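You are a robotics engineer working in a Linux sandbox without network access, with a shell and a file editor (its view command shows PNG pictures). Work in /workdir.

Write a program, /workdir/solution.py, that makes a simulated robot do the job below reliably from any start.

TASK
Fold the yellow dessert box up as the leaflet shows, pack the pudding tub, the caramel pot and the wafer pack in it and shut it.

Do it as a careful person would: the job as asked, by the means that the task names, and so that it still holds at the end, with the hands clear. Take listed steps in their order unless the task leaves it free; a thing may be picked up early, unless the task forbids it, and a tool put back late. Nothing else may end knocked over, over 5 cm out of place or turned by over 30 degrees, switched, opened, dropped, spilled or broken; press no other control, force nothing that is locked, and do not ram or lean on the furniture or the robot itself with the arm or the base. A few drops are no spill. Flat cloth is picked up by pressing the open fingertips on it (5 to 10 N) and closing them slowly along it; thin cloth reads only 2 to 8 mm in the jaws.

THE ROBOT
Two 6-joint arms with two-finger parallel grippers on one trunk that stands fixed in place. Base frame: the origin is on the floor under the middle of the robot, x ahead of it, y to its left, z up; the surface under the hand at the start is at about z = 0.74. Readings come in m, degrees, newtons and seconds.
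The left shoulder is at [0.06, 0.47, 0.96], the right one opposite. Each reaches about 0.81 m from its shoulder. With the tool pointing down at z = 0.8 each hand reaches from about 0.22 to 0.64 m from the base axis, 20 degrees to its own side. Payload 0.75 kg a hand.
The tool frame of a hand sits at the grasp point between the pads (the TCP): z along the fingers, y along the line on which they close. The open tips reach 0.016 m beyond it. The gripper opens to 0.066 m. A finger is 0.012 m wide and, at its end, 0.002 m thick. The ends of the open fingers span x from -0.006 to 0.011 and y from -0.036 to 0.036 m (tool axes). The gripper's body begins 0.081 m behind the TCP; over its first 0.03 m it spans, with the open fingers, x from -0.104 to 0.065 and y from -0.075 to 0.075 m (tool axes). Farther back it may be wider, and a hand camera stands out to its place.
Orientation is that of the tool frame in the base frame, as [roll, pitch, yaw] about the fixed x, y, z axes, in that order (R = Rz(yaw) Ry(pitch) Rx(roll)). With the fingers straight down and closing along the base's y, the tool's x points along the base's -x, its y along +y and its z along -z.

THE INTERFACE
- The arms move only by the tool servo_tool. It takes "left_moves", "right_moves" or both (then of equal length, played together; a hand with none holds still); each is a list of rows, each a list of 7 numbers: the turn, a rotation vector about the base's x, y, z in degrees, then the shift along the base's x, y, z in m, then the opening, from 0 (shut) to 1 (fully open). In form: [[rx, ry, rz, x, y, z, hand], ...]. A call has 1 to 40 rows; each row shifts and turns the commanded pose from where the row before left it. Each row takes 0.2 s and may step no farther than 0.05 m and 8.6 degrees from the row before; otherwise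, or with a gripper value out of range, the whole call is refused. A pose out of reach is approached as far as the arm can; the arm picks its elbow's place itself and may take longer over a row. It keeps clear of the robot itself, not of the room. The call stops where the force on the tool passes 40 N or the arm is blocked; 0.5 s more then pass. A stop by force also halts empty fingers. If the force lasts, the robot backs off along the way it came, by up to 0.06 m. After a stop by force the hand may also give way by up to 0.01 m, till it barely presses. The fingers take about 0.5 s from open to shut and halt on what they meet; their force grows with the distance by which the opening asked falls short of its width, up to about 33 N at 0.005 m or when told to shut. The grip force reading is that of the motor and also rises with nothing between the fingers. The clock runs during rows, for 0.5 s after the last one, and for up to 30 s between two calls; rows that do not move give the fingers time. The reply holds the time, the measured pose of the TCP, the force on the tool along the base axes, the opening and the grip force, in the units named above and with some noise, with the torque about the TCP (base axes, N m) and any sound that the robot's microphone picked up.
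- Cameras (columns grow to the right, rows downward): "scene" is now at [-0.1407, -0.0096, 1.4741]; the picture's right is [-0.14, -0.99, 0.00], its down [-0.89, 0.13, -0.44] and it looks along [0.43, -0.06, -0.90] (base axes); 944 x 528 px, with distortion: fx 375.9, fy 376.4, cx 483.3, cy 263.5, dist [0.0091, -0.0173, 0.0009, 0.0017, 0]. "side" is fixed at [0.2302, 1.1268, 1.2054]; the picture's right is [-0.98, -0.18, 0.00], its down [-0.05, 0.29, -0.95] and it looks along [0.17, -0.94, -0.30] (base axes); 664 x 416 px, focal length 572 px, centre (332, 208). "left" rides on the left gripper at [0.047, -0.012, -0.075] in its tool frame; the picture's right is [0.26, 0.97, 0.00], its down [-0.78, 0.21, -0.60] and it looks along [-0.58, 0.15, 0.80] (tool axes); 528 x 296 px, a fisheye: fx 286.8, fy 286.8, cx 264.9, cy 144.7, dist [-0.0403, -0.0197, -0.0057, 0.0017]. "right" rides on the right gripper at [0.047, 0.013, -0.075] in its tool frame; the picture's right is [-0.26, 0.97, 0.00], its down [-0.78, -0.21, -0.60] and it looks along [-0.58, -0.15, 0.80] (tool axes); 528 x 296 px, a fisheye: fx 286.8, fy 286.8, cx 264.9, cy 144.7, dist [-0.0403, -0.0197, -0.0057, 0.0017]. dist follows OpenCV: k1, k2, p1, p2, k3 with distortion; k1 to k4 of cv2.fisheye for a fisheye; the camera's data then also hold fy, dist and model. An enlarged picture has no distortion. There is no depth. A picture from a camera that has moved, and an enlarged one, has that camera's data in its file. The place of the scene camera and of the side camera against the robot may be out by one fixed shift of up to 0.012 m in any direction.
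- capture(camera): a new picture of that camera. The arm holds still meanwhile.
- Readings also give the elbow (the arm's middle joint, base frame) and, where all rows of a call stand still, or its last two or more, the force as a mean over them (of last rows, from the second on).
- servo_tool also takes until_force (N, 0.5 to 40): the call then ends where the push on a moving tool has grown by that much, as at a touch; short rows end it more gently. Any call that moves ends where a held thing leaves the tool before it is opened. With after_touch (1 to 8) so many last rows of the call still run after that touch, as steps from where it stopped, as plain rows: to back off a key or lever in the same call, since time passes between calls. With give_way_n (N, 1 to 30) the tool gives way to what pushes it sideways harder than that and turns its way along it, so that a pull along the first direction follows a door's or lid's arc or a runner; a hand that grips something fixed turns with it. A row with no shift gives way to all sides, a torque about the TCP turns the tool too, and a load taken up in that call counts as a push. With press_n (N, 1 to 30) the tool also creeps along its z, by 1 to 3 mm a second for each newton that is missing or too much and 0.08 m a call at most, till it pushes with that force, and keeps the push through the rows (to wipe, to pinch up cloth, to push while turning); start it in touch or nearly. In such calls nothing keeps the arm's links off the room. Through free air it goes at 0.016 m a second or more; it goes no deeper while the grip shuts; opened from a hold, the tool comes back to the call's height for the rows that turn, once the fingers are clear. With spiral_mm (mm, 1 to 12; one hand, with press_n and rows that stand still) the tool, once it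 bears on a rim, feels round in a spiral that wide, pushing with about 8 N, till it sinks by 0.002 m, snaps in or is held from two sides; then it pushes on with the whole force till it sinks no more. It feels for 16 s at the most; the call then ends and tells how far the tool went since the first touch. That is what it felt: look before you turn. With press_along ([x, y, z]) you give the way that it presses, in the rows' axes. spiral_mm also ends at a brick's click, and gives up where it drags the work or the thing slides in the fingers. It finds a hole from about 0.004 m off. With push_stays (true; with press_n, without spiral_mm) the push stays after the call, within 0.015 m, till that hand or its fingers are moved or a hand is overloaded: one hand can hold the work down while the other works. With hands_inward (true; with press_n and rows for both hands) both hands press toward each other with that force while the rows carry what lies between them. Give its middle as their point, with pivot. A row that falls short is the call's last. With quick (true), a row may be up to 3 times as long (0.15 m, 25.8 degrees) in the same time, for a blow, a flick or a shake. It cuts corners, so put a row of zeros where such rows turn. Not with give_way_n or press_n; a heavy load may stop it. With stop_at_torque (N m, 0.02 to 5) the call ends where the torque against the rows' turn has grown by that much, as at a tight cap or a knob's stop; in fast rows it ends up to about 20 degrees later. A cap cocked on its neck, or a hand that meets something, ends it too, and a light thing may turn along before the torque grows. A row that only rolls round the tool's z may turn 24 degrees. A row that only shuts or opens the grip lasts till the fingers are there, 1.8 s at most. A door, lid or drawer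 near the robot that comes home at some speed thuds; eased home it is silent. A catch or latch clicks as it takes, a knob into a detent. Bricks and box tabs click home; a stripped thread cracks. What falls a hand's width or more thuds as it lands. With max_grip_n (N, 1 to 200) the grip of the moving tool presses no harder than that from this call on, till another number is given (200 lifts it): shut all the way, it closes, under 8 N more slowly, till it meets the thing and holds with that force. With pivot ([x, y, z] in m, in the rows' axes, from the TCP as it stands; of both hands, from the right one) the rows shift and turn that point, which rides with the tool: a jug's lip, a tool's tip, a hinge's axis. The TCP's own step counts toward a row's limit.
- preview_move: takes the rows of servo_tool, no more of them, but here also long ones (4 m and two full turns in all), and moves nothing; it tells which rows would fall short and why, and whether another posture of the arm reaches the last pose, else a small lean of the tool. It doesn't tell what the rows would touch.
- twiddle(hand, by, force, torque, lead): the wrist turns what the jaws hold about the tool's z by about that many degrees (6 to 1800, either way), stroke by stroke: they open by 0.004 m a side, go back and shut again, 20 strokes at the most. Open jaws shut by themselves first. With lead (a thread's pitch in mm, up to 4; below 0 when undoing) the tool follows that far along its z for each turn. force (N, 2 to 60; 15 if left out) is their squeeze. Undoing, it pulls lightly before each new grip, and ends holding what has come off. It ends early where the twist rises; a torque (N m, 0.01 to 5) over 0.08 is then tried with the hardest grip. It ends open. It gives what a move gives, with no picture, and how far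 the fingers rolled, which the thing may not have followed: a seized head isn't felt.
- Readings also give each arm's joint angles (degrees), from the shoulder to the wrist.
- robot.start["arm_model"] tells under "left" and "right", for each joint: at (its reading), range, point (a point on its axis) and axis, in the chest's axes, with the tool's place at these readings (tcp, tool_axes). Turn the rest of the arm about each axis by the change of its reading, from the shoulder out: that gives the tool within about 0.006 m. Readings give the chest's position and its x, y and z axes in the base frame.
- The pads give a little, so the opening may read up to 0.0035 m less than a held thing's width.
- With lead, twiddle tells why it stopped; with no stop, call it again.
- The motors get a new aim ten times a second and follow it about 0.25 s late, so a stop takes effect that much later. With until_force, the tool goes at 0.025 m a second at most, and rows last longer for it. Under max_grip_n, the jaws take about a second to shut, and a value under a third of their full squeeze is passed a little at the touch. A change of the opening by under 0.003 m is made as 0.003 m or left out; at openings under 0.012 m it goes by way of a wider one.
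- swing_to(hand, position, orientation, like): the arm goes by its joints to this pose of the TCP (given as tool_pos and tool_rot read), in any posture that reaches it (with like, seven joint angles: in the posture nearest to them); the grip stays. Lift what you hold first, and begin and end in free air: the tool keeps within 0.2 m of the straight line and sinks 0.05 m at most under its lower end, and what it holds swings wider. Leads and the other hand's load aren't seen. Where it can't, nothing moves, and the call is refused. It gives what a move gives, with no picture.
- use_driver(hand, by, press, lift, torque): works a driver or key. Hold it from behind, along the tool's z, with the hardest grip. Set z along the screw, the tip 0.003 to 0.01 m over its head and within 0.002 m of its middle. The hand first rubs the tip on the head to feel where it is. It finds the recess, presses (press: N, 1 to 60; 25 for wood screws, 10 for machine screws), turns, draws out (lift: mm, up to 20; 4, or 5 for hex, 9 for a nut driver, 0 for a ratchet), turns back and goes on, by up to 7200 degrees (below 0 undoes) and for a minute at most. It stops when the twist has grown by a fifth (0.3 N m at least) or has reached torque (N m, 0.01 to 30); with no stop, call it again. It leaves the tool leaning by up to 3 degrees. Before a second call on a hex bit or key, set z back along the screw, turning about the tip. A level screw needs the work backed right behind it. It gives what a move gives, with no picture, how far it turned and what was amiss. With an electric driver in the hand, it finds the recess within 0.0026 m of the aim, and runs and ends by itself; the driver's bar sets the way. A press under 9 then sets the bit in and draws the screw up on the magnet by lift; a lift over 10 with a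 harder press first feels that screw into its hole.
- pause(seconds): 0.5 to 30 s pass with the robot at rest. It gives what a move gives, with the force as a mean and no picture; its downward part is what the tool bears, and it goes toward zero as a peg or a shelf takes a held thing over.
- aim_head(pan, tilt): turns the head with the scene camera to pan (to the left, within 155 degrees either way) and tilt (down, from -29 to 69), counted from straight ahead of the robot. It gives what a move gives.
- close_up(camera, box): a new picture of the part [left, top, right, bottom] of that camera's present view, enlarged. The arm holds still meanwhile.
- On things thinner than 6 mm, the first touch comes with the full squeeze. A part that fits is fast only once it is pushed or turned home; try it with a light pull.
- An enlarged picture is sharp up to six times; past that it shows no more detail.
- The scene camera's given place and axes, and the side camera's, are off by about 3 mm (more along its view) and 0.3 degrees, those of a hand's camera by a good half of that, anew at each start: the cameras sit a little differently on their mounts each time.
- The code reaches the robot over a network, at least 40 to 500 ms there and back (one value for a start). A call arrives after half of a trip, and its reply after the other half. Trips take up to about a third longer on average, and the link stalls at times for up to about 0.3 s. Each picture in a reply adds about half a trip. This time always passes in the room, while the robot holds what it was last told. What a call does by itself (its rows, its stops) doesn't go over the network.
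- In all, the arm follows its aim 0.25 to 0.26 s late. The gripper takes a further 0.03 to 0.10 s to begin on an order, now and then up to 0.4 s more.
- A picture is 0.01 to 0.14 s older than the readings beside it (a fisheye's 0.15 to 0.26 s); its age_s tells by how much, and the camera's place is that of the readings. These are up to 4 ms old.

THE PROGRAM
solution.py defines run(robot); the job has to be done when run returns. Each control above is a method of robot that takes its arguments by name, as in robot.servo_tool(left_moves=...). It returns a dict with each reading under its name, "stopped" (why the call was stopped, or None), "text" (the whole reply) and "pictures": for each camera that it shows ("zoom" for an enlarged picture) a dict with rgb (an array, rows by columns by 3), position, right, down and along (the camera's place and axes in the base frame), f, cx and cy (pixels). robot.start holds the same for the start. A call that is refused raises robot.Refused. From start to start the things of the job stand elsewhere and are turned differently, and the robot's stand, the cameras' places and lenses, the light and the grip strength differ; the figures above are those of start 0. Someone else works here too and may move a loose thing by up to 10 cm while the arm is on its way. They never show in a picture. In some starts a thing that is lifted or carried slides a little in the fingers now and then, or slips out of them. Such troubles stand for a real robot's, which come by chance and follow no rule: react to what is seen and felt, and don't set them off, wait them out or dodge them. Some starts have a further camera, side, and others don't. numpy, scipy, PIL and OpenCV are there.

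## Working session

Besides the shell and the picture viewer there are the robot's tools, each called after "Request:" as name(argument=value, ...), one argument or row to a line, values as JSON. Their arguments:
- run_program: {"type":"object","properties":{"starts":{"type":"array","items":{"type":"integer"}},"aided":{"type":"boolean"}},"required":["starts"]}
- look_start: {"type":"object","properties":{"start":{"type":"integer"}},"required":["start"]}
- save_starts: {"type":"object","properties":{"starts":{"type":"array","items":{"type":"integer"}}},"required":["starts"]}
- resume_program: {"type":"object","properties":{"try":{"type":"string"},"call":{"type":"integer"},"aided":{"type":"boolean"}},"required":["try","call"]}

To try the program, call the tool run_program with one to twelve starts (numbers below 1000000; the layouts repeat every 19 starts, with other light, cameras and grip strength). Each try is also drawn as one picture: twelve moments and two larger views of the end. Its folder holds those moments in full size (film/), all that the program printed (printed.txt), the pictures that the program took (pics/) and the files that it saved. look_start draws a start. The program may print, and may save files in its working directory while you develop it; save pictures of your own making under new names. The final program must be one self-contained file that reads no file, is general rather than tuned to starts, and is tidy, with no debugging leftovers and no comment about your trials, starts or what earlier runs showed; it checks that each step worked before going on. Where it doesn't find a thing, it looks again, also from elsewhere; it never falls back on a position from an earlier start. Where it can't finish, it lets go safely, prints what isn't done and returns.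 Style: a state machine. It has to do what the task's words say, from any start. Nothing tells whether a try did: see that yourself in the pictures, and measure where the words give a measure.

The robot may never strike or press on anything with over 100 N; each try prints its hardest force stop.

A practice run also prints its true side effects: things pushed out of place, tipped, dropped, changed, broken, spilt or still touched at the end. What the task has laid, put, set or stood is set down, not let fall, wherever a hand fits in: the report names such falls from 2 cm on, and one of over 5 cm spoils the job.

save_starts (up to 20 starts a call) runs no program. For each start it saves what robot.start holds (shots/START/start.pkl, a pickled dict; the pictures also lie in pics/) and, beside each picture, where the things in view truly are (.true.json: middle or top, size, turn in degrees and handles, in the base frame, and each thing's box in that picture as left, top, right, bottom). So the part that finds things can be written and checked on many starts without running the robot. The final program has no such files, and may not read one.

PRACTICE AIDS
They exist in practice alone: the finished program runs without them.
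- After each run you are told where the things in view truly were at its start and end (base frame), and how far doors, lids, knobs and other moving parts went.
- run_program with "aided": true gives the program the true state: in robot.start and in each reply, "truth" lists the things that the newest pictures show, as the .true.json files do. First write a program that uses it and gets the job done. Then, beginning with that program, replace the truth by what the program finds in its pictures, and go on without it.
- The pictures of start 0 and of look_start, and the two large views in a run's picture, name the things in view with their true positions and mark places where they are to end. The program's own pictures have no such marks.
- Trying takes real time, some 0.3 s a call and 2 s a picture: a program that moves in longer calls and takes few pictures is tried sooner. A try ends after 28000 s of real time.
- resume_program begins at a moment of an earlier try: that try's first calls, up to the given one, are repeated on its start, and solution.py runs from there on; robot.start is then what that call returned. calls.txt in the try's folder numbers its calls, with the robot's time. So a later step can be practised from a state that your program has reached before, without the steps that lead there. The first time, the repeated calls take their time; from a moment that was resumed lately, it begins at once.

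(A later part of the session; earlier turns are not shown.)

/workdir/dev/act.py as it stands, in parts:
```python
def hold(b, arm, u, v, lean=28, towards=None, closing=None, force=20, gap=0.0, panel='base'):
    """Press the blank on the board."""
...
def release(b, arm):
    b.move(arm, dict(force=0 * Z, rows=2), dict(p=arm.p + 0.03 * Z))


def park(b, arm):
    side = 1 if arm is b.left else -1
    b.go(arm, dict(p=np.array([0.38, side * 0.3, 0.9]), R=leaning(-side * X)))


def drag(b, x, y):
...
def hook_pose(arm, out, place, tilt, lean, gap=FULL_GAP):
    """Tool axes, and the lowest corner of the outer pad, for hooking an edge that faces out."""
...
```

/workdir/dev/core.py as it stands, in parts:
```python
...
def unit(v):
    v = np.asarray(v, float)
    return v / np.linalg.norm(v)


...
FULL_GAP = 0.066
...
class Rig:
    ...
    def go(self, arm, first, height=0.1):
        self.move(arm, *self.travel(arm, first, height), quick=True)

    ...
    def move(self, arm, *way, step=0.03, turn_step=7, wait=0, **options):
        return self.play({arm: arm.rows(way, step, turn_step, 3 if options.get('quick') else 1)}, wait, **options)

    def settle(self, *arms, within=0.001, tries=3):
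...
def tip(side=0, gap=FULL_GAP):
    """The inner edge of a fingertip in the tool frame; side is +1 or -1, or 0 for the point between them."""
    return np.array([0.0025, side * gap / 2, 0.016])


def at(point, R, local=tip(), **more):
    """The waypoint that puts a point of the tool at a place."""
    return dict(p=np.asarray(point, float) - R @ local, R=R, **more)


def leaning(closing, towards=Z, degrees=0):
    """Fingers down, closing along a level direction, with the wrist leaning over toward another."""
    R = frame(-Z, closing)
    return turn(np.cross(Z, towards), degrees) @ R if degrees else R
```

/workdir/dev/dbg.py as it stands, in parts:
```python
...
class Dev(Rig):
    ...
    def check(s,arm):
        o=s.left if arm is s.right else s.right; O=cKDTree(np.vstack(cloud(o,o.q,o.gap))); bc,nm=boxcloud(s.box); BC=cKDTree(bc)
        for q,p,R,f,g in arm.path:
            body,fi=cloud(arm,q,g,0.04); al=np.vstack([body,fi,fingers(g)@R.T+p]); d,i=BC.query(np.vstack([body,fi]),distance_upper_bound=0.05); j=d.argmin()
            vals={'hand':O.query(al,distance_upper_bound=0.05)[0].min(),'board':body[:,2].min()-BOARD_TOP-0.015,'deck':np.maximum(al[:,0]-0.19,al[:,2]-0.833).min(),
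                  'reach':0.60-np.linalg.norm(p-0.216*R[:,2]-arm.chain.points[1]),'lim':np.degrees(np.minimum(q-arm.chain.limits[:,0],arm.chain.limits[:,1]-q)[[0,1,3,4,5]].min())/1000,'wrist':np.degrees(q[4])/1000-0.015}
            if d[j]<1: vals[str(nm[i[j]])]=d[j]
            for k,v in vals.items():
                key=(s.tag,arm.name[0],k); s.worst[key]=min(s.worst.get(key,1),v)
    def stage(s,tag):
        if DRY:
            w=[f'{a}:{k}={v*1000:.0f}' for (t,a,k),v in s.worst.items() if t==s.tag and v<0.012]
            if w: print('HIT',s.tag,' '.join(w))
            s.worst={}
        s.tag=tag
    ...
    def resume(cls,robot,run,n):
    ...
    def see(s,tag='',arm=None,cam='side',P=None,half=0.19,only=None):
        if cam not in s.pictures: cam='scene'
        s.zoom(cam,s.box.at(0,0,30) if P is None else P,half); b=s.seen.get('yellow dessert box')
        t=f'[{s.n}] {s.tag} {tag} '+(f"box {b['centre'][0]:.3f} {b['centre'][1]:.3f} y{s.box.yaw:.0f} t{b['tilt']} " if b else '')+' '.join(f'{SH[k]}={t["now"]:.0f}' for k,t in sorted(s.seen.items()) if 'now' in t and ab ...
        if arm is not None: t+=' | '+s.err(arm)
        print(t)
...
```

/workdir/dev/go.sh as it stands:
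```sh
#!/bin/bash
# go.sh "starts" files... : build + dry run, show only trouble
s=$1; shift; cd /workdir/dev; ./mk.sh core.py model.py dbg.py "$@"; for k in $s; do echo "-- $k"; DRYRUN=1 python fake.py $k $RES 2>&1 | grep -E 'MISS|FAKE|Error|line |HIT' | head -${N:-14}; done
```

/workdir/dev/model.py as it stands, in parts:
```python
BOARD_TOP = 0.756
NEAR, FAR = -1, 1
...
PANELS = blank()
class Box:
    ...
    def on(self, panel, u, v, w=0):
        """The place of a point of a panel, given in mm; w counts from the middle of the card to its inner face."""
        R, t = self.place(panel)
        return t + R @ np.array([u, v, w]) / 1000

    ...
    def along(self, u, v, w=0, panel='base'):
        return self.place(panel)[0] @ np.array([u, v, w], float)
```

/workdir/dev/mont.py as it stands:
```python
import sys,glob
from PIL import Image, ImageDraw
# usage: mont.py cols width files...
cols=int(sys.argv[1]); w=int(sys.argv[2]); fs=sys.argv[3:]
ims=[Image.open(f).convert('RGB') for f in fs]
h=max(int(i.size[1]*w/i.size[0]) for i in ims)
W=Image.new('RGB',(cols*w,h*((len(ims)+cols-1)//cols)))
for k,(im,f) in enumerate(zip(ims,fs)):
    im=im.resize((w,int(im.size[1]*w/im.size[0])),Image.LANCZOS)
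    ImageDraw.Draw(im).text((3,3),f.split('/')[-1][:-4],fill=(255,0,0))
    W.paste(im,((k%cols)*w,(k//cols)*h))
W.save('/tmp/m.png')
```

Request:
run_program(
  starts=[3],
  aided=true,
)

```text
start 3: the program ran to its end; ended at 140 s after 101 calls; force stops 1, the hardest at 40 N; side effects: gift box is still touched; picture: runs/026_start3/film.png
truly, at the start (base frame, m): yellow dessert box middle [0.445, -0.038, 0.757], turned -179.0 degrees; pudding tub middle [0.307, 0.147, 0.772], turned -135.0 degrees; yellow dessert box inside top [0.445, -0.04, 0.759], turned -179.0 degrees; caramel pot middle [0.568, 0.239, 0.772], turned 138.0 degrees; wafer pack middle [0.409, 0.225, 0.772], turned 167.0 degrees; yellow dessert box right side middle [0.329, -0.039, 0.757], turned to 0.0 degrees (shut 90.0, open 0.0); yellow dessert box right back ear middle [0.33, -0.13, 0.757], turned to 0.0 degrees (shut 90.0, open 0.0); yellow dessert box back wall middle [0.446, -0.129, 0.757], turned to -0.0 degrees (shut 90.0, open 0.0); yellow dessert box right front ear middle [0.328, 0.053, 0.757], turned to -0.0 degrees (shut 90.0, open 0.0); white prep board middle [0.445, -0.04, 0.748], turned -89.0 degrees; yellow dessert box right lid wing middle [0.342, -0.218, 0.757], turned to 0.0 degrees (shut 90.0, open 0.0); yellow dessert box front wall middle [0.444, 0.053, 0.757], turned to -0.0 degrees (shut 90.0, open 0.0); yellow dessert box wall top middle [0.444, 0.08, 0.757], turned to -0.0 degrees (shut 90.0, open 0.0); yellow dessert box lid middle [0.447, -0.214, 0.757], turned to 0.0 degrees (shut 90.0, open 0.0); yellow dessert box inner wall middle [0.443, 0.107, 0.757], turned to 0.0 degrees (shut 90.0, open 0.0); yellow dessert box left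 side middle [0.561, -0.037, 0.757], turned to 0.0 degrees (shut 90.0, open 0.0)
truly, at the end (base frame, m): yellow dessert box middle [0.474, -0.072, 0.757], turned -173.0 degrees; pudding tub middle [0.307, 0.147, 0.772], turned -135.0 degrees; yellow dessert box inside top [0.474, -0.074, 0.759], turned -173.0 degrees; caramel pot middle [0.568, 0.239, 0.772], turned 138.0 degrees; wafer pack middle [0.409, 0.225, 0.772], turned 167.0 degrees; white prep board middle [0.445, -0.04, 0.748], turned -89.0 degrees; yellow dessert box front wall middle [0.463, 0.018, 0.758], turned to 0.0 degrees (shut 90.0, open 0.0); yellow dessert box wall top middle [0.459, 0.045, 0.758], turned to -0.0 degrees (shut 90.0, open 0.0); yellow dessert box right side middle [0.359, -0.087, 0.758], turned to 0.0 degrees (shut 90.0, open 0.0); yellow dessert box right front ear middle [0.348, 0.005, 0.758], turned to 0.0 degrees (shut 90.0, open 0.0); yellow dessert box inner wall middle [0.456, 0.072, 0.758], turned to -0.0 degrees (shut 90.0, open 0.0); yellow dessert box back wall middle [0.485, -0.163, 0.757], turned to -0.0 degrees (shut 90.0, open 0.0); yellow dessert box left side middle [0.589, -0.058, 0.758], turned to 0.0 degrees (shut 90.0, open 0.0); yellow dessert box left front ear middle [0.577, 0.033, 0.758], turned to 0.0 degrees (shut 90.0, open 0.0); yellow dessert box right back ear middle [0.37, -0.176, 0.758], turned to 0.0 degrees (shut 90.0, open 0.0); yellow dessert box left back ear middle [0.599, -0.148, 0.758], turned to 0.0 degrees (shut 90.0, open 0.0)
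truly, parts that move: yellow dessert box right side turns from 90 (shut) to 0 (open) degrees: 0 at the start, 0 to 12.7 on the way, 0 at the end; yellow dessert box right back ear turns from 90 (shut) to 0 (open) degrees: 0 at the start, 0 to 0 on the way, 0 at the end; yellow dessert box back wall turns from 90 (shut) to 0 (open) degrees: -0 at the start, -0 to -0 on the way, -0 at the end; yellow dessert box right front ear turns from 90 (shut) to 0 (open) degrees: -0 at the start, -0 to -0 on the way, 0 at the end; yellow dessert box right lid wing turns from 90 (shut) to 0 (open) degrees: 0 at the start, 0 to 0 on the way, 0 at the end; yellow dessert box front wall turns from 90 (shut) to 0 (open) degrees: -0 at the start, -0 to -0 on the way, 0 at the end; yellow dessert box wall top turns from 90 (shut) to 0 (open) degrees: -0 at the start, -0 to -0 on the way, -0 at the end; yellow dessert box lid turns from 90 (shut) to 0 (open) degrees: 0 at the start, 0 to 0 on the way, -0 at the end
1374 [ 31.  66.  19.  12.  86. 114.]
MISS right 0.1277 [ 31.  65.  19.  12.  87. 115.]
MISS right 0.1377 [ 29.  70.  20.  19.  85. 112.]
STOP None ['right hand out of reach, approached as far as the arm can: row 2 (row 2: joint 2 at its end (1 is at the shoulder); short by 0.036 m and 6.0 degrees)']
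STOP None ['right hand out of reach, approached as far as the arm can: row 1 (row 1: joint 2 at its end (1 is at the shoulder); short by 0.03 m and 7.0 degrees)']
MISS right 0.1484 [ 29.  70.  20.  20.  84. 112.]
MISS right 0.1484 [ 29.  70.  20.  20.  84. 112.]
MISS right 0.1477 [ 29.  70.  20.  20.  85. 112.]
MISS right 0.1477 [ 29.  70.  20.  20.  85. 112.]
MISS right 0.1449 [ 29.  70.  20.  20.  85. 112.]
MISS right 0.1421 [ 29.  70.  20.  20.  85. 112.]
MISS right 0.1393 [ 29.  70.  20.  20.  85. 112.]
MISS right 0.1365 [ 29.  70.  20.  20.  85. 112.]
[90] t 1 t8 l18 p4.5 (90.0,-59.2,175.4)(89.0,-66.3,173.2)(91.1,-67.3,170.3) box 0.474 -0.072 y7 t0 
MISS right 0.1401 [ 29.  68.  20.  19.  84. 112.]
MISS right 0.1296 [ 28.  67.  20.  19.  85. 112.]
MISS right 0.1406 [ 29.  70.  19.  19.  85. 112.]
STOP None ['right hand out of reach, approached as far as the arm can: row 3 (row 3: joint 2 at its end (1 is at the shoulder); short by 0.009 m and 4.0 degrees)']
STOP None ['right hand out of reach, approached as far as the arm can: row 1 (row 1: joint 2 at its end (1 is at the shoulder); short by 0.008 m and 5.0 degrees)']
STOP None ['right hand out of reach, approached as far as the arm can: row 1 (row 1: joint 2 at its end (1 is at the shoulder); short by 0.011 m and 7.0 degrees)']
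MISS right 0.1513 [ 29.  70.  19.  20.  84. 112.]
MISS right 0.1513 [ 29.  70.  19.  20.  84. 112.]
STOP None ['right hand out of reach, approached as far as the arm can: row 5 (row 5: joint 2 at its end (1 is at the shoulder); short by 0.004 m and 2.0 degrees)']
MISS right 0.1505 [ 29.  70.  19.  20.  85. 112.]
MISS right 0.1505 [ 29.  70.  19.  20.  85. 112.]
MISS right 0.1468 [ 29.  70.  19.  20.  85. 112.]
MISS right 0.1431 [ 29.  70.  19.  20.  85. 112.]
MISS right 0.1394 [ 29.  70.  19.  20.  86. 113.]
MISS right 0.1357 [ 29.  70.  19.  19.  86. 113.]
MISS right 0.132 [ 29.  70.  19.  19.  86. 113.]
MISS right 0.1284 [ 29.  70.  19.  19.  87. 113.]
MISS right 0.1249 [ 29.  70.  19.  19.  87. 113.]
[99] t 1 t8 l18 p3 (53.1,-22.3,211.6)(58.7,-22.7,203.0)(66.0,-22.9,201.8) box 0.474 -0.072 y7 t0 
MISS right 0.1285 [ 29.  67.  19.  19.  86. 113.]
[101] t  box 0.474 -0.072 y7 t0
```

```bash
cd /workdir/runs; grep -v MISS 026_start3/printed.txt | cut -c1-170 | head -16
```

```text
[5] drag  box 0.431 -0.110 y3 t0 
[14] t -1 t10 l0 p3 (2.7,-0.1,0.4)(-2.0,1.6,0.1)(-3.2,2.1,0.7) box 0.432 -0.107 y5 t0 Sn=11
[23] t -1 t10 l10 p3 (3.6,0.2,0.7)(-1.3,0.7,1.0)(-11.4,2.3,5.0) box 0.432 -0.106 y5 t0 
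[30] t -1 t0 l0 p3 (1.5,-1.6,1.9)(-2.2,0.5,1.0)(-15.9,4.6,4.0) box 0.433 -0.105 y6 t0 
[39] t -1 t10 l0 p4.5 (3.9,-2.6,0.1)(-3.3,1.2,0.2)(-6.4,2.4,0.1) box 0.437 -0.103 y8 t0 Sn=13
[47] t -1 t10 l0 p3 (5.6,2.0,-0.0)(-0.9,2.9,0.4)(-11.0,6.7,2.8) box 0.437 -0.102 y8 t0 
[54] t -1 t10 l0 p3 (3.8,0.1,0.4)(-1.1,0.4,0.5)(-12.3,3.6,3.6) box 0.437 -0.102 y8 t0 
STOP stopped in row 13 (right hand): the force on the tool passed its limit at 40 N (the readings are from after the stop) (hand on the other arm); the commanded pose is 
[63] t 1 t8 l18 p3 (-59.3,-35.3,3.4)(-61.0,-1.0,12.3)(-63.6,-2.3,6.0) box 0.473 -0.072 y7 t0 
STOP None ["right hand out of reach, approached as far as the arm can: row 1 (row 1: the arm would meet the robot's body; short by 0.016 m and 1.0 degrees)"]
STOP None ["right hand out of reach, approached as far as the arm can: row 1 (row 1: the arm would meet the robot's body; short by 0.042 m and 7.0 degrees)"]
[72] t 1 t0 l18 p3 (-402.7,-115.1,117.0)(-396.0,-143.3,123.1)(-392.8,-143.7,106.8) box 0.473 -0.072 y7 t0 
STOP None ["right hand out of reach, approached as far as the arm can: row 2 (row 2: the arm would meet the robot's body; short by 0.034 m and 4.0 degrees)"]
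STOP None ['right hand out of reach, approached as far as the arm can: row 6 (row 6: joint 4 at its end (1 is at the shoulder); short by 0.012 m and 3.0 degrees)']
STOP None ['right hand out of reach, approached as far as the arm can: row 10 (row 10: joint 2 at its end (1 is at the shoulder); short by 0.046 m and 1.0 degrees)']
STOP None ['right hand out of reach, approached as far as the arm can: row 1 (row 1: joint 2 at its end (1 is at the shoulder); short by 0.014 m and 7.0 degrees)']
```

```bash
cd /workdir/dev; cat >> act.py <<'EOF'


def fold_ear(b, arm, ear, top=160, lean=10, towards=None, closing=None, watch=None):
    box, (name, s) = b.box, ear
    out = PANELS[ear][2][1]
    side = 1 if arm is b.left else -1
    P = box.on(ear, s * 128, out * 63.3)
    towards = box.along(*towards) if towards else unit((arm.chain.points[0] - P) * [1, 1, 0])
    R = leaning(box.along(*(closing or (-side, 0))), towards, lean)
    local = np.array([0.0025, 0, 0.004])
    start = box.bends.get(ear, 0)
    arc = []
    for t in np.linspace(start - 22, top, int((top - start + 22) / 13) + 1):
        bent = box.bent({ear: t})
        arc.append(at(bent.on(ear, s * 127, out * 95, -10), R, local, rows=1,
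                      force=bent.along(0, 0, 1.1 * np.clip((t - start) / 20, 0, 1), ear)))
    b.go(arm, dict(p=arc[0]['p'] + 0.04 * Z, R=R, gap=0))
    b.move(arm, dict(arc[0], rows=3), dict(rows=1), *arc[1:], wait=2)
    if watch: watch()
    b.move(arm, dict(p=arm.p + 0.05 * Z, force=0 * Z, step=0.015))
    b.box.bends[ear] = 0.6 * (top - 25)
EOF
cat > e17.py <<'EOF'
def run(robot):
    b=Dev.resume(robot,'024_start3',49); A=b.right; H=b.left
    for s in FAR,NEAR:
        b.stage(f'bear{s}'); fold_ear(b,A,('back ear',s),towards=(0,-1),watch=lambda:b.see('top',A,cam='scene',half=.25,only='Sn Sf BEn BEf')); b.see('rest',only='Sn Sf BEn BEf')
    b.stage('swap'); release(b,H); park(b,H); hold(b,A,20,-25,lean=22,towards=(0,-1))
    for s in FAR,NEAR:
        b.stage(f'fear{s}'); fold_ear(b,H,('front ear',s),lean=30 if s>0 else 15,watch=lambda:b.see('top',H,only='Sn Sf FEn FEf')); b.see('rest')
    b.stage('')
EOF
RES="024_start3 49" ./go.sh "3" act.py e17.py
```

```text
-- 3
HIT bear1 r:('back ear', 1)=10
HIT bear-1 r:hand=11 r:('back ear', -1)=9
HIT swap r:('back ear', 1)=8
HIT fear1 l:hand=6 l:lim=11 l:('front ear', 1)=2
HIT fear-1 l:('front ear', -1)=9
```

```bash
cd /workdir/dev; sed -i 's/hold(b,A,20,-25,lean=22/hold(b,A,-5,-38,lean=26/' e17.py; RES="024_start3 49" ./go.sh "3" act.py e17.py
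```

```text
-- 3
HIT bear1 r:('back ear', 1)=10
HIT bear-1 r:hand=11 r:('back ear', -1)=9
HIT fear1 l:lim=11 l:('front ear', 1)=2
HIT fear-1 l:('front ear', -1)=9
```

Request:
resume_program(
  try="024_start3",
  call=49,
  aided=true,
)

```text
start 3: the program ran to its end; ended at 148 s after 24 calls; force stops 0; side effects: gift box is still touched; picture: runs/027_start3/film.png
truly, at the start (base frame, m): yellow dessert box middle [0.445, -0.038, 0.757], turned -179.0 degrees; pudding tub middle [0.307, 0.147, 0.772], turned -135.0 degrees; yellow dessert box inside top [0.445, -0.04, 0.759], turned -179.0 degrees; caramel pot middle [0.568, 0.239, 0.772], turned 138.0 degrees; wafer pack middle [0.409, 0.225, 0.772], turned 167.0 degrees; yellow dessert box right side middle [0.329, -0.039, 0.757], turned to 0.0 degrees (shut 90.0, open 0.0); yellow dessert box right back ear middle [0.33, -0.13, 0.757], turned to 0.0 degrees (shut 90.0, open 0.0); yellow dessert box back wall middle [0.446, -0.129, 0.757], turned to -0.0 degrees (shut 90.0, open 0.0); yellow dessert box right front ear middle [0.328, 0.053, 0.757], turned to -0.0 degrees (shut 90.0, open 0.0); white prep board middle [0.445, -0.04, 0.748], turned -89.0 degrees; yellow dessert box right lid wing middle [0.342, -0.218, 0.757], turned to 0.0 degrees (shut 90.0, open 0.0); yellow dessert box front wall middle [0.444, 0.053, 0.757], turned to -0.0 degrees (shut 90.0, open 0.0); yellow dessert box wall top middle [0.444, 0.08, 0.757], turned to -0.0 degrees (shut 90.0, open 0.0); yellow dessert box lid middle [0.447, -0.214, 0.757], turned to 0.0 degrees (shut 90.0, open 0.0); yellow dessert box inner wall middle [0.443, 0.107, 0.757], turned to 0.0 degrees (shut 90.0, open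 0.0); yellow dessert box left side middle [0.561, -0.037, 0.757], turned to 0.0 degrees (shut 90.0, open 0.0)
truly, at the end (base frame, m): yellow dessert box middle [0.419, -0.084, 0.757], turned -177.0 degrees; pudding tub middle [0.307, 0.147, 0.772], turned -135.0 degrees; yellow dessert box inside top [0.42, -0.086, 0.759], turned -177.0 degrees; caramel pot middle [0.568, 0.239, 0.772], turned 138.0 degrees; wafer pack middle [0.409, 0.225, 0.772], turned 167.0 degrees; yellow dessert box back wall middle [0.425, -0.175, 0.758], turned to 0.7 degrees (shut 90.0, open 0.0); yellow dessert box right side middle [0.319, -0.09, 0.78], turned to 67.5 degrees (shut 90.0, open 0.0); yellow dessert box right front ear middle [0.313, 0.002, 0.779], turned to -1.1 degrees (shut 90.0, open 0.0); white prep board middle [0.445, -0.04, 0.748], turned -89.0 degrees; yellow dessert box right back ear middle [0.325, -0.18, 0.78], turned to 1.4 degrees (shut 90.0, open 0.0); yellow dessert box left side middle [0.519, -0.079, 0.78], turned to 69.5 degrees (shut 90.0, open 0.0); yellow dessert box left back ear middle [0.524, -0.169, 0.78], turned to 1.4 degrees (shut 90.0, open 0.0); yellow dessert box front wall middle [0.414, 0.006, 0.757], turned to -0.0 degrees (shut 90.0, open 0.0); yellow dessert box lid middle [0.429, -0.26, 0.759], turned to -0.1 degrees (shut 90.0, open 0.0); yellow dessert box wall top middle [0.413, 0.034, 0.757], turned to 0.1 degrees (shut 90.0, open 0.0); yellow dessert box inner wall middle [0.411, 0.06, 0.758], turned to 1.4 degrees (shut 90.0, open 0.0)
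truly, parts that move: yellow dessert box right side turns from 90 (shut) to 0 (open) degrees: 0 at the start, 0 to 131.6 on the way, 67.5 at the end; yellow dessert box right back ear turns from 90 (shut) to 0 (open) degrees: 0 at the start, 0 to 1.4 on the way, 1.4 at the end; yellow dessert box back wall turns from 90 (shut) to 0 (open) degrees: -0 at the start, -0 to 4.5 on the way, 0.7 at the end; yellow dessert box right front ear turns from 90 (shut) to 0 (open) degrees: -0 at the start, -1.1 to -0 on the way, -1.1 at the end; yellow dessert box right lid wing turns from 90 (shut) to 0 (open) degrees: 0 at the start, 0 to 0.1 on the way, 0 at the end; yellow dessert box front wall turns from 90 (shut) to 0 (open) degrees: -0 at the start, -0 to 1.1 on the way, -0 at the end; yellow dessert box wall top turns from 90 (shut) to 0 (open) degrees: -0 at the start, -0 to 0.1 on the way, 0.1 at the end; yellow dessert box lid turns from 90 (shut) to 0 (open) degrees: 0 at the start, -0.1 to 6.2 on the way, -0.1 at the end
[52] bear1 top box 0.416 -0.080 y4 t0 BEf=8 Sf=90 Sn=67 | e[ 20 -24   5] r[-1 -1 -2] F[-11 -16   8] g0.0/17
[54] bear1 rest box 0.416 -0.080 y4 t0 BEf=1 Sf=70 Sn=67
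[57] bear-1 top box 0.416 -0.080 y4 t0 Sf=70 BEn=1 Sn=101 | e[-8  4 -2] r[0 1 0] F[-6 -4  4] g0.0/17
[59] bear-1 rest box 0.416 -0.080 y4 t0 Sf=70 BEn=1 Sn=68
[66] fear1 top box 0.419 -0.084 y3 t0 FEf=3 Sf=76 Sn=67 | e[26 21  9] r[-1 -1  2] F[-5 11  7] g0.0/19
[68] fear1 rest box 0.419 -0.084 y3 t0 BEf=1 FEf=3 Sf=70 BEn=1 Sn=67
[71] fear-1 top box 0.419 -0.084 y3 t0 Sf=70 FEn=-1 Sn=96 | e[-10  -7   1] r[-1  1 -1] F[-2  5  3] g0.0/18
[73] fear-1 rest box 0.419 -0.084 y3 t0 I=1 BEf=1 Sf=70 BEn=1 FEn=-1 Sn=68
```

```bash
cd /workdir; ls runs/027_start3/pics | grep png; python dev/mont.py 2 640 $(ls runs/027_start3/pics/*zoom.png | tail -8 | sed -n '1p;3p;5p;7p')
```

```text
068_zoom.png
072_zoom.png
074_zoom.png
078_zoom.png
080_zoom.png
089_zoom.png
091_zoom.png
095_zoom.png
097_zoom.png
```

View /tmp/m.png

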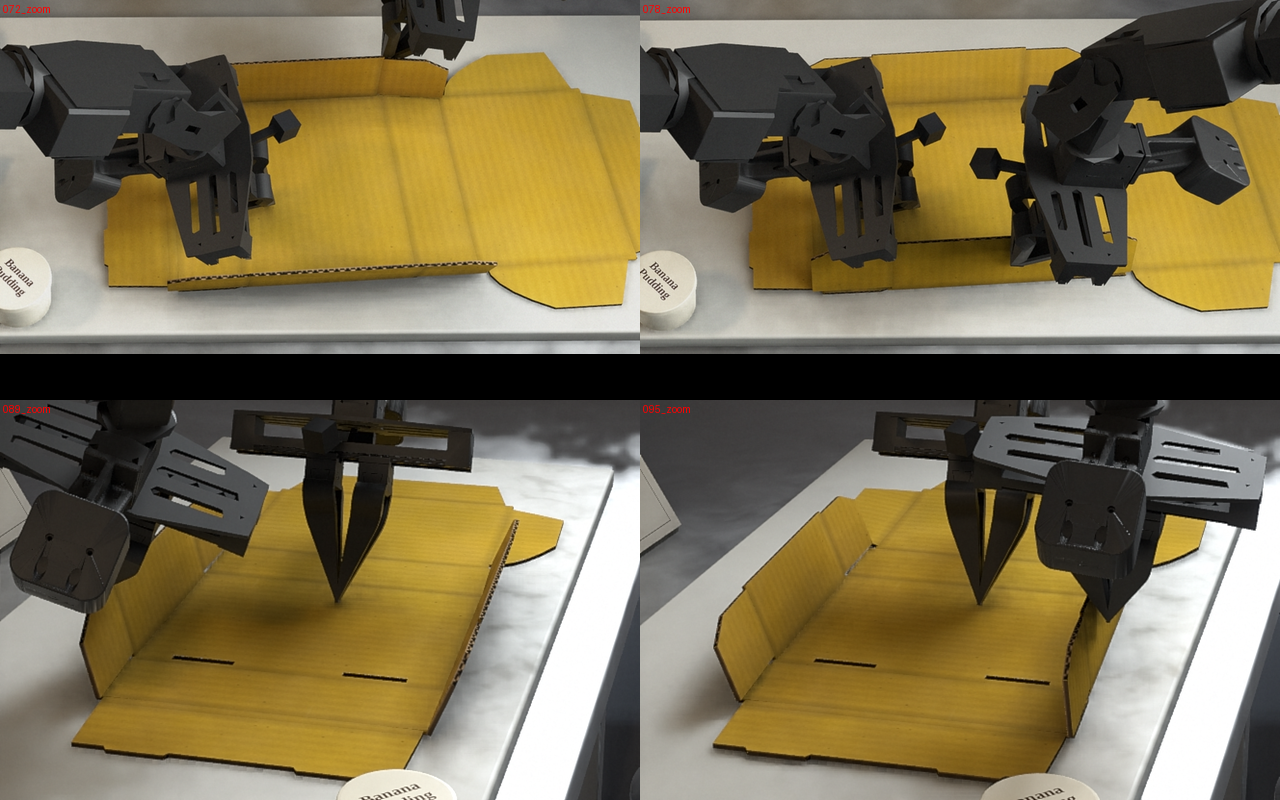

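```bash
cd /workdir/dev
python - <<'EOF'
s=open('act.py').read()
s=s[:s.index('def fold_ear')]
s+='''def fold_ear(b, arm, ear, lean=10, pinch=0.022, watch=None):
    """Sweep an ear round with the inner finger, and pinch it against its side to set the crease."""
    box, s, out = b.box, ear[1], PANELS[ear][2][1]
    R = leaning(box.along(-out, 0), box.along(0, out), lean)
    inner = -np.sign(R[:, 1] @ box.along(s, 0))

    def finger(u, v, gap, height=20, **more):
        return at(box.at(s * u, out * v, height), R, tip(inner, gap), gap=gap, **more)

    far = 108 if out > 0 else 104
    b.go(arm, finger(128, far, 0.05, 60))
    push = box.along(-s, 0), box.along(0, -out)
    b.move(arm, finger(128, far, 0.05), dict(rows=1), finger(100, far, 0.05, force=push[0]), finger(80, far - 5, 0.05),
           finger(66, 86, 0.05, force=0.7 * (push[0] + push[1])), finger(59, 63, 0.05, force=push[1]), step=0.01)
    if watch: watch()
    b.move(arm, finger(60, 38, 0.044), finger(96 - pinch * 1000, 33, pinch, force=0 * Z, rows=4), step=0.01, wait=2)
    if watch: watch()
    b.move(arm, finger(60, 36, 0.05, 30, rows=3), finger(60, 45, 0.05, 80, rows=3))
    b.box.bends[ear] = 80
'''
open('act.py','w').write(s)
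EOF
cat > e17.py <<'EOF'
def run(robot):
    b=Dev.resume(robot,'024_start3',49); A=b.right; H=b.left
    for s in FAR,NEAR:
        b.stage(f'bear{s}'); fold_ear(b,A,('back ear',s),lean=15,watch=lambda:b.see('top',A,cam='scene',half=.25,only='Sn Sf BEn BEf')); b.see('rest',only='Sn Sf BEn BEf')
    b.stage('swap'); release(b,H); park(b,H); drag(b,0.405,-0.04); b.see(only=''); hold(b,A,0,-38,lean=26,towards=(0,-1))
    for s in FAR,NEAR:
        b.stage(f'fear{s}'); fold_ear(b,H,('front ear',s),lean=28 if s>0 else 15,watch=lambda:b.see('top',H,only='Sn Sf FEn FEf')); b.see('rest')
    b.stage('')
EOF
RES="024_start3 49" ./go.sh "3" act.py e17.py
```

```text
-- 3
HIT bear1 r:('back ear', 1)=10 r:('side', 1)=8
HIT bear-1 r:wrist=9 r:('back ear', -1)=10 r:('side', -1)=8
HIT fear1 l:lim=8 l:('front ear', 1)=3 l:('side', 1)=6
HIT fear-1 l:deck=10 l:('front ear', -1)=10 l:('side', -1)=8
```

Request:
resume_program(
  try="024_start3",
  call=49,
  aided=true,
)

```text
start 3: the program ran to its end; ended at 167 s after 37 calls; force stops 0; side effects: gift box is still touched; picture: runs/028_start3/film.png
truly, at the start (base frame, m): yellow dessert box middle [0.445, -0.038, 0.757], turned -179.0 degrees; pudding tub middle [0.307, 0.147, 0.772], turned -135.0 degrees; yellow dessert box inside top [0.445, -0.04, 0.759], turned -179.0 degrees; caramel pot middle [0.568, 0.239, 0.772], turned 138.0 degrees; wafer pack middle [0.409, 0.225, 0.772], turned 167.0 degrees; yellow dessert box right side middle [0.329, -0.039, 0.757], turned to 0.0 degrees (shut 90.0, open 0.0); yellow dessert box right back ear middle [0.33, -0.13, 0.757], turned to 0.0 degrees (shut 90.0, open 0.0); yellow dessert box back wall middle [0.446, -0.129, 0.757], turned to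 -0.0 degrees (shut 90.0, open 0.0); yellow dessert box right front ear middle [0.328, 0.053, 0.757], turned to -0.0 degrees (shut 90.0, open 0.0); white prep board middle [0.445, -0.04, 0.748], turned -89.0 degrees; yellow dessert box right lid wing middle [0.342, -0.218, 0.757], turned to 0.0 degrees (shut 90.0, open 0.0); yellow dessert box front wall middle [0.444, 0.053, 0.757], turned to -0.0 degrees (shut 90.0, open 0.0); yellow dessert box wall top middle [0.444, 0.08, 0.757], turned to -0.0 degrees (shut 90.0, open 0.0); yellow dessert box lid middle [0.447, -0.214, 0.757], turned to 0.0 degrees (shut 90.0, open 0.0); yellow dessert box inner wall middle [0.443, 0.107, 0.757], turned to 0.0 degrees (shut 90.0, open 0.0); yellow dessert box left side middle [0.561, -0.037, 0.757], turned to 0.0 degrees (shut 90.0, open 0.0)
truly, at the end (base frame, m): yellow dessert box middle [0.406, -0.043, 0.757], turned -180.0 degrees; pudding tub middle [0.307, 0.147, 0.772], turned -135.0 degrees; yellow dessert box inside top [0.406, -0.045, 0.759], turned -180.0 degrees; caramel pot middle [0.568, 0.239, 0.772], turned 138.0 degrees; wafer pack middle [0.409, 0.225, 0.772], turned 167.0 degrees; yellow dessert box back wall middle [0.406, -0.134, 0.757], turned to 0.0 degrees (shut 90.0, open 0.0); yellow dessert box right front ear middle [0.331, 0.024, 0.791], turned to 82.5 degrees (shut 90.0, open 0.0); white prep board middle [0.445, -0.04, 0.748], turned -89.0 degrees; yellow dessert box left back ear middle [0.482, -0.109, 0.79], turned to 83.6 degrees (shut 90.0, open 0.0); yellow dessert box right back ear middle [0.329, -0.11, 0.79], turned to 83.1 degrees (shut 90.0, open 0.0); yellow dessert box right side middle [0.305, -0.043, 0.78], turned to 65.8 degrees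 (shut 90.0, open 0.0); yellow dessert box left side middle [0.507, -0.043, 0.78], turned to 67.1 degrees (shut 90.0, open 0.0); yellow dessert box front wall middle [0.406, 0.048, 0.757], turned to 0.0 degrees (shut 90.0, open 0.0); yellow dessert box left front ear middle [0.48, 0.025, 0.791], turned to 80.7 degrees (shut 90.0, open 0.0); yellow dessert box lid middle [0.407, -0.219, 0.757], turned to -0.0 degrees (shut 90.0, open 0.0); yellow dessert box wall top middle [0.406, 0.075, 0.758], turned to -0.0 degrees (shut 90.0, open 0.0)
truly, parts that move: yellow dessert box right side turns from 90 (shut) to 0 (open) degrees: 0 at the start, 0 to 85.9 on the way, 65.8 at the end; yellow dessert box right back ear turns from 90 (shut) to 0 (open) degrees: 0 at the start, 0 to 154 on the way, 83.1 at the end; yellow dessert box back wall turns from 90 (shut) to 0 (open) degrees: -0 at the start, -0 to 0.1 on the way, 0 at the end; yellow dessert box right front ear turns from 90 (shut) to 0 (open) degrees: -0 at the start, -0 to 156.4 on the way, 82.5 at the end; yellow dessert box right lid wing turns from 90 (shut) to 0 (open) degrees: 0 at the start, 0 to 0 on the way, 0 at the end; yellow dessert box front wall turns from 90 (shut) to 0 (open) degrees: -0 at the start, -0 to -0 on the way, 0 at the end; yellow dessert box wall top turns from 90 (shut) to 0 (open) degrees: -0 at the start, -0 to -0 on the way, -0 at the end; yellow dessert box lid turns from 90 (shut) to 0 (open) degrees: 0 at the start, 0 to 0 on the way, -0 at the end
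[52] bear1 top box 0.413 -0.084 y1 t0 BEf=105 Sf=70 Sn=68 | e[-3  3 -1] r[0 1 0] F[-11  -8   2] g50.0/0
[54] bear1 top box 0.413 -0.084 y1 t0 BEf=156 Sf=82 Sn=68 | e[ 1 -1 -1] r[ 0  0 -1] F[0 0 2] g20.2/0
[56] bear1 rest box 0.413 -0.084 y1 t0 BEf=84 Sf=70 Sn=67
[59] bear-1 top box 0.413 -0.084 y1 t0 Sf=70 BEn=106 Sn=67 | e[-2  2 -3] r[0 1 0] F[-5 -6  3] g50.2/0
[61] bear-1 top box 0.413 -0.084 y1 t0 Sf=70 BEn=154 Sn=82 | e[-1 -1 -3] r[0 0 0] F[-5 -6  3] g22.1/1
[63] bear-1 rest box 0.413 -0.084 y1 t0 BEf=84 Sf=70 BEn=83 Sn=67
[70] swap  box 0.406 -0.042 y0 t0 
[75] fear1 top box 0.406 -0.043 y0 t0 FEf=105 Sf=69 Sn=67 | e[-1 -3  2] r[-1  0  0] F[-12  11   3] g50.5/0
[77] fear1 top box 0.406 -0.043 y0 t0 FEf=154 Sf=79 Sn=67 | e[3 3 1] r[0 0 0] F[-14  13   2] g21.9/1
[79] fear1 rest box 0.406 -0.043 y0 t0 BEf=84 FEf=81 Sf=67 BEn=83 Sn=67
[82] fear-1 top box 0.406 -0.043 y0 t0 FEf=81 Sf=67 FEn=104 Sn=68 | e[1 0 0] r[-1  0  0] F[-7 11  2] g50.2/0
[84] fear-1 top box 0.406 -0.043 y0 t0 FEf=81 Sf=67 FEn=156 Sn=86 | e[ 0  1 -1] r[0 0 0] F[-6 10  3] g19.9/1
[86] fear-1 rest box 0.406 -0.043 y0 t0 BEf=84 FEf=81 Sf=67 BEn=83 FEn=83 Sn=66
```

```bash
cd /workdir/dev
cat >> act.py <<'EOF'


def lift_edge(b, arm, panel, edge, top, tilt=10, lean=0, push=2.5, lift=1.0, pace=0.006, watch=None):
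    """Raise a flat panel by the friction of a pad on its edge, far enough to leave the crease bent."""
    box = b.box
    _, crease, out, _ = PANELS[panel]
    length = np.dot(np.subtract(edge, crease), out) / 1000
    E, out = box.at(*edge), box.along(*out)
    R, local = hook_pose(arm, out, E, tilt, lean)
    b.go(arm, at(E + 0.006 * out + 0.012 * Z, R, local, gap=FULL_GAP))
    b.settle(arm, within=0.0015)
    way = [at(E + 0.005 * out, R, local, step=0.005), dict(force=-10 * Z),
           at(E, R, local, force=-4 * Z - (push + 2.4) * out, rows=4), dict(force=-push * out, rows=2)]
    for t in np.linspace(0, np.radians(top), int(np.radians(top) * length / pace) + 2)[1:]:
        radial, normal = np.cos(t) * out + np.sin(t) * Z, np.cos(t) * Z - np.sin(t) * out
        way.append(at(E + length * (radial - out), R, local, force=-push * radial + lift * min(4 * t, 1) * normal, rows=1))
    b.move(arm, *way)
    if watch: watch()
    b.move(arm, dict(p=arm.p + 0.03 * out, force=0 * Z, rows=3))
    b.box.bends[panel] = 0.6 * (top - 25)


def roll_front(b, arm, watch=None, pinch=0.007):
    """Stand the front wall up, roll the inner wall over the ears and pinch its tabs home."""
    box = b.box
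    R = leaning(box.along(0, 1))

    def finger(v, height, gap, fv=0, fz=0, **more):
        return at(box.at(0, v, height), R, tip(-1, gap), gap=gap, force=box.along(0, fv, fz), **more)

    end = box.along(0, 1) @ (box.on('inner', 0, 168) - box.at(0, 0)) * 1000, (box.on('inner', 0, 168)[2] - BOARD_TOP) * 1000
    start = np.degrees(np.arctan2(end[1], end[0] - 66.6))
    b.go(arm, finger(end[0] + 22, end[1] + 10, FULL_GAP))
    way = [finger(end[0] + 20, max(end[1] - 18, 5), FULL_GAP), dict(rows=1)]
    for t in np.radians(np.linspace(start, 90, 10)):
        way.append(finger(66.6 + 102 * np.cos(t) + 8, max(102 * np.sin(t) - 14, 5), FULL_GAP, -1.5, 0.5 * np.cos(t)))
    b.move(arm, *way)
    if watch: watch()
    way = []
    for t, gap in zip(np.radians([20, 35, 50, 65, 80, 95]), (66, 66, 66, 62, 56, 51)):
        way.append(finger(62 - 40 * np.sin(t) + 3 * np.cos(t), 50 + 40 * np.cos(t) + 3 * np.sin(t), gap / 1000, -2.5 * np.cos(t), -2.5 * np.sin(t), rows=2))
    b.move(arm, *way)
    if watch: watch()
    b.move(arm, finger(25, 36, 0.046, 0, -2.5, rows=2), finger(31, 24, 0.039, 0, -2, rows=2), finger(40, 17, 0.029, 0, -1, rows=2))
    if watch: watch()
    b.move(arm, finger(63.3 - pinch * 500, 15, pinch, rows=5), wait=3)
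    if watch: watch()
    b.move(arm, finger(48, 15, 0.03, rows=3), finger(48, 70, 0.03))
    b.box.bends.update({'front': 90, 'rim': 90, 'inner': 90, ('side', NEAR): 90, ('side', FAR): 90, ('front ear', NEAR): 90, ('front ear', FAR): 90})
EOF
cat > e18.py <<'EOF'
def run(robot):
    b=Dev.resume(robot,'028_start3',86); A=b.right; H=b.left
    w=lambda:b.see('top',H,only='Sn Sf FEn FEf F T I',half=0.15)
    b.stage('lift'); lift_edge(b,H,'front',(10,168.2),50,watch=w); w()
    b.stage('roll'); roll_front(b,H,watch=w); w()
    b.stage('')
EOF
RES="028_start3 86" ./go.sh "3" act.py e18.py; tail -3 ../runs/028_start3/calls.txt
```

```text
-- 3
HIT roll l:hand=1 l:lim=11
84 165.1 s close_up
85 167.1 s servo_tool
86 167.1 s close_up
```

```bash
cd /workdir/dev; python - <<'EOF'
s=open('dbg.py').read()
s=s.replace("key=(s.tag,arm.name[0],k); s.worst[key]=min(s.worst.get(key,1),v)","key=(s.tag,arm.name[0],k); s.worst[key]=min(s.worst.get(key,(1,)),(v,'@%d,%d,%d/%d'%(*((p-s.box.at(0,0))*1000),np.degrees(q[5]))))")
s=s.replace("w=[f'{a}:{k}={v*1000:.0f}' for (t,a,k),v in s.worst.items() if t==s.tag and v<0.012]","w=[f'{a}:{k}={v[0]*1000:.0f}{v[1]}' for (t,a,k),v in s.worst.items() if t==s.tag and v[0]<(0.012 if k in('hand','deck','reach') else 0.005)]")
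open('dbg.py','w').write(s)
EOF
RES="028_start3 86" ./go.sh "3" act.py e18.py
```

```text
-- 3
HIT roll l:hand=1@2,54,32/52
```

```bash
cd /workdir/dev; cat > e18.py <<'EOF'
def run(robot):
    b=Dev.resume(robot,'028_start3',86); A=b.right; H=b.left
    w=lambda:b.see('top',H,only='Sn Sf FEn FEf F T I',half=0.15)
    b.stage('hold'); release(b,A); hold(b,A,0,-44,lean=32,towards=(0,-1))
    b.stage('lift'); lift_edge(b,H,'front',(10,168.2),50,watch=w); w()
    b.stage('roll'); roll_front(b,H,watch=w); w()
    b.stage('')
EOF
RES="028_start3 86" ./go.sh "3" act.py e18.py
```

```text
-- 3
```

Request:
resume_program(
  try="028_start3",
  call=86,
  aided=true,
)

```text
start 3: the program ran to its end; ended at 209 s after 22 calls; force stops 0; side effects: gb wafers broken; gift box is still touched; picture: runs/029_start3/film.png
truly, at the start (base frame, m): yellow dessert box middle [0.445, -0.038, 0.757], turned -179.0 degrees; pudding tub middle [0.307, 0.147, 0.772], turned -135.0 degrees; yellow dessert box inside top [0.445, -0.04, 0.759], turned -179.0 degrees; caramel pot middle [0.568, 0.239, 0.772], turned 138.0 degrees; wafer pack middle [0.409, 0.225, 0.772], turned 167.0 degrees; yellow dessert box right side middle [0.329, -0.039, 0.757], turned to 0.0 degrees (shut 90.0, open 0.0); yellow dessert box right back ear middle [0.33, -0.13, 0.757], turned to 0.0 degrees (shut 90.0, open 0.0); yellow dessert box back wall middle [0.446, -0.129, 0.757], turned to -0.0 degrees (shut 90.0, open 0.0); yellow dessert box right front ear middle [0.328, 0.053, 0.757], turned to -0.0 degrees (shut 90.0, open 0.0); white prep board middle [0.445, -0.04, 0.748], turned -89.0 degrees; yellow dessert box right lid wing middle [0.342, -0.218, 0.757],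 turned to 0.0 degrees (shut 90.0, open 0.0); yellow dessert box front wall middle [0.444, 0.053, 0.757], turned to -0.0 degrees (shut 90.0, open 0.0); yellow dessert box wall top middle [0.444, 0.08, 0.757], turned to -0.0 degrees (shut 90.0, open 0.0); yellow dessert box lid middle [0.447, -0.214, 0.757], turned to 0.0 degrees (shut 90.0, open 0.0); yellow dessert box inner wall middle [0.443, 0.107, 0.757], turned to 0.0 degrees (shut 90.0, open 0.0); yellow dessert box left side middle [0.561, -0.037, 0.757], turned to 0.0 degrees (shut 90.0, open 0.0)
truly, at the end (base frame, m): yellow dessert box middle [0.406, -0.045, 0.757], turned -180.0 degrees; pudding tub middle [0.307, 0.147, 0.772], turned -135.0 degrees; yellow dessert box inside top [0.406, -0.047, 0.759], turned -180.0 degrees; caramel pot middle [0.568, 0.239, 0.772], turned 138.0 degrees; wafer pack middle [0.403, 0.205, 0.776], turned 169.0 degrees; yellow dessert box back wall middle [0.407, -0.136, 0.757], turned to 0.1 degrees (shut 90.0, open 0.0); white prep board middle [0.445, -0.04, 0.748], turned -89.0 degrees; yellow dessert box left back ear middle [0.483, -0.111, 0.79], turned to 83.6 degrees (shut 90.0, open 0.0); yellow dessert box right back ear middle [0.33, -0.112, 0.79], turned to 83.1 degrees (shut 90.0, open 0.0); yellow dessert box front wall middle [0.406, 0.045, 0.757], turned to -0.0 degrees (shut 90.0, open 0.0); yellow dessert box left front ear middle [0.48, 0.023, 0.791], turned to 80.6 degrees (shut 90.0, open 0.0); yellow dessert box right front ear middle [0.331, 0.021, 0.791], turned to 82.4 degrees (shut 90.0, open 0.0); yellow dessert box wall top middle [0.406, 0.073, 0.758], turned to 0.1 degrees (shut 90.0, open 0.0); yellow dessert box left side middle [0.507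, -0.045, 0.78], turned to 67.1 degrees (shut 90.0, open 0.0); yellow dessert box right side middle [0.305, -0.046, 0.78], turned to 65.8 degrees (shut 90.0, open 0.0); yellow dessert box inner wall middle [0.405, 0.1, 0.758], turned to 0.3 degrees (shut 90.0, open 0.0)
truly, parts that move: yellow dessert box right side turns from 90 (shut) to 0 (open) degrees: 0 at the start, 0 to 85.9 on the way, 65.8 at the end; yellow dessert box right back ear turns from 90 (shut) to 0 (open) degrees: 0 at the start, 0 to 154 on the way, 83.1 at the end; yellow dessert box back wall turns from 90 (shut) to 0 (open) degrees: -0 at the start, -0 to 0.1 on the way, 0.1 at the end; yellow dessert box right front ear turns from 90 (shut) to 0 (open) degrees: -0 at the start, -0 to 156.4 on the way, 82.4 at the end; yellow dessert box right lid wing turns from 90 (shut) to 0 (open) degrees: 0 at the start, 0 to 0 on the way, 0 at the end; yellow dessert box front wall turns from 90 (shut) to 0 (open) degrees: -0 at the start, -0 to -0 on the way, -0 at the end; yellow dessert box wall top turns from 90 (shut) to 0 (open) degrees: -0 at the start, -0 to 0.1 on the way, 0.1 at the end; yellow dessert box lid turns from 90 (shut) to 0 (open) degrees: 0 at the start, 0 to 0 on the way, -0 at the end
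[95] lift top box 0.406 -0.045 y0 t0 FEf=81 Sf=67 FEn=82 Sn=66 | e[-11 -10   1] r[-1  1 -1] F[-9 10  1] g66.0/0
[97] lift top box 0.406 -0.045 y0 t0 FEf=81 Sf=67 FEn=82 Sn=66 | e[-1 -2 -1] r[0 0 0] F[ 10 -11  -2] g66.0/0
[100] roll top box 0.406 -0.045 y0 t0 FEf=81 Sf=67 FEn=82 Sn=66 | e[-9 -8  2] r[-1  1  0] F[-8 10  1] g66.0/0
[102] roll top box 0.406 -0.045 y0 t0 FEf=81 Sf=67 FEn=82 Sn=66 | e[ 0  2 -2] r[0 0 0] F[-12  16   1] g50.7/0
[104] roll top box 0.406 -0.045 y0 t0 FEf=81 Sf=67 FEn=82 Sn=66 | e[-2  0 -3] r[0 0 0] F[ 14 -18  -5] g28.7/0
[106] roll top box 0.406 -0.045 y0 t0 FEf=81 Sf=67 FEn=82 Sn=66 | e[-1  0 -1] r[1 0 0] F[ 12 -17  -4] g7.5/0
[108] roll top box 0.406 -0.045 y0 t0 FEf=81 Sf=67 FEn=82 Sn=66 | e[-2  0  0] r[0 0 0] F[ 2 -4 -4] g30.3/0
```

```bash
cd /workdir; ls runs/029_start3/film | head -20; tail -22 runs/029_start3/calls.txt | head -12; python dev/mont.py 3 430 $(ls runs/029_start3/film/*.png | head -12 | sed -n '2,7p')
```

```text
00_104s.png
01_110s.png
02_118s.png
03_126s.png
04_134s.png
05_142s.png
06_162s.png
07_173s.png
08_182s.png
09_196s.png
10_207s.png
11_209s.png
87 168.6 s servo_tool
88 170.7 s servo_tool
89 172.7 s servo_tool
90 180.3 s servo_tool
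91 181.3 s servo_tool
92 182.2 s servo_tool
93 183.2 s servo_tool
94 189.2 s servo_tool
95 189.3 s close_up
96 190.7 s servo_tool
97 190.8 s close_up
98 196.0 s servo_tool
```

View /tmp/m.png

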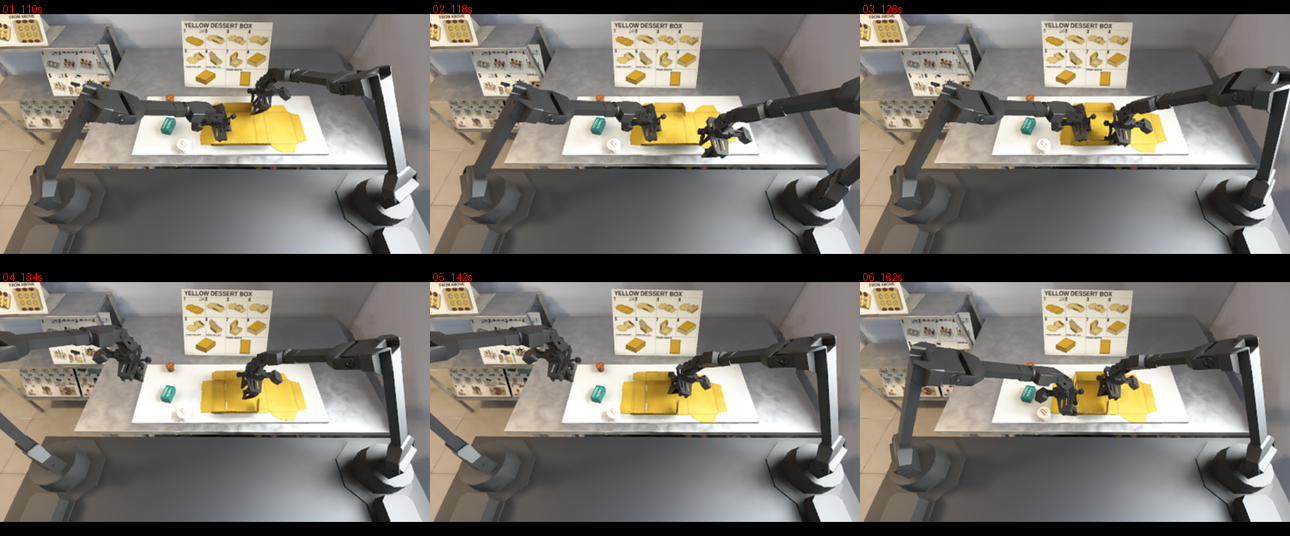

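```bash
cd /workdir; python dev/mont.py 2 500 runs/029_start3/film/08_182s.png runs/029_start3/film/09_196s.png $(ls runs/029_start3/pics/*zoom.png | tail -7 | head -2)
```

```text
(no output)
```

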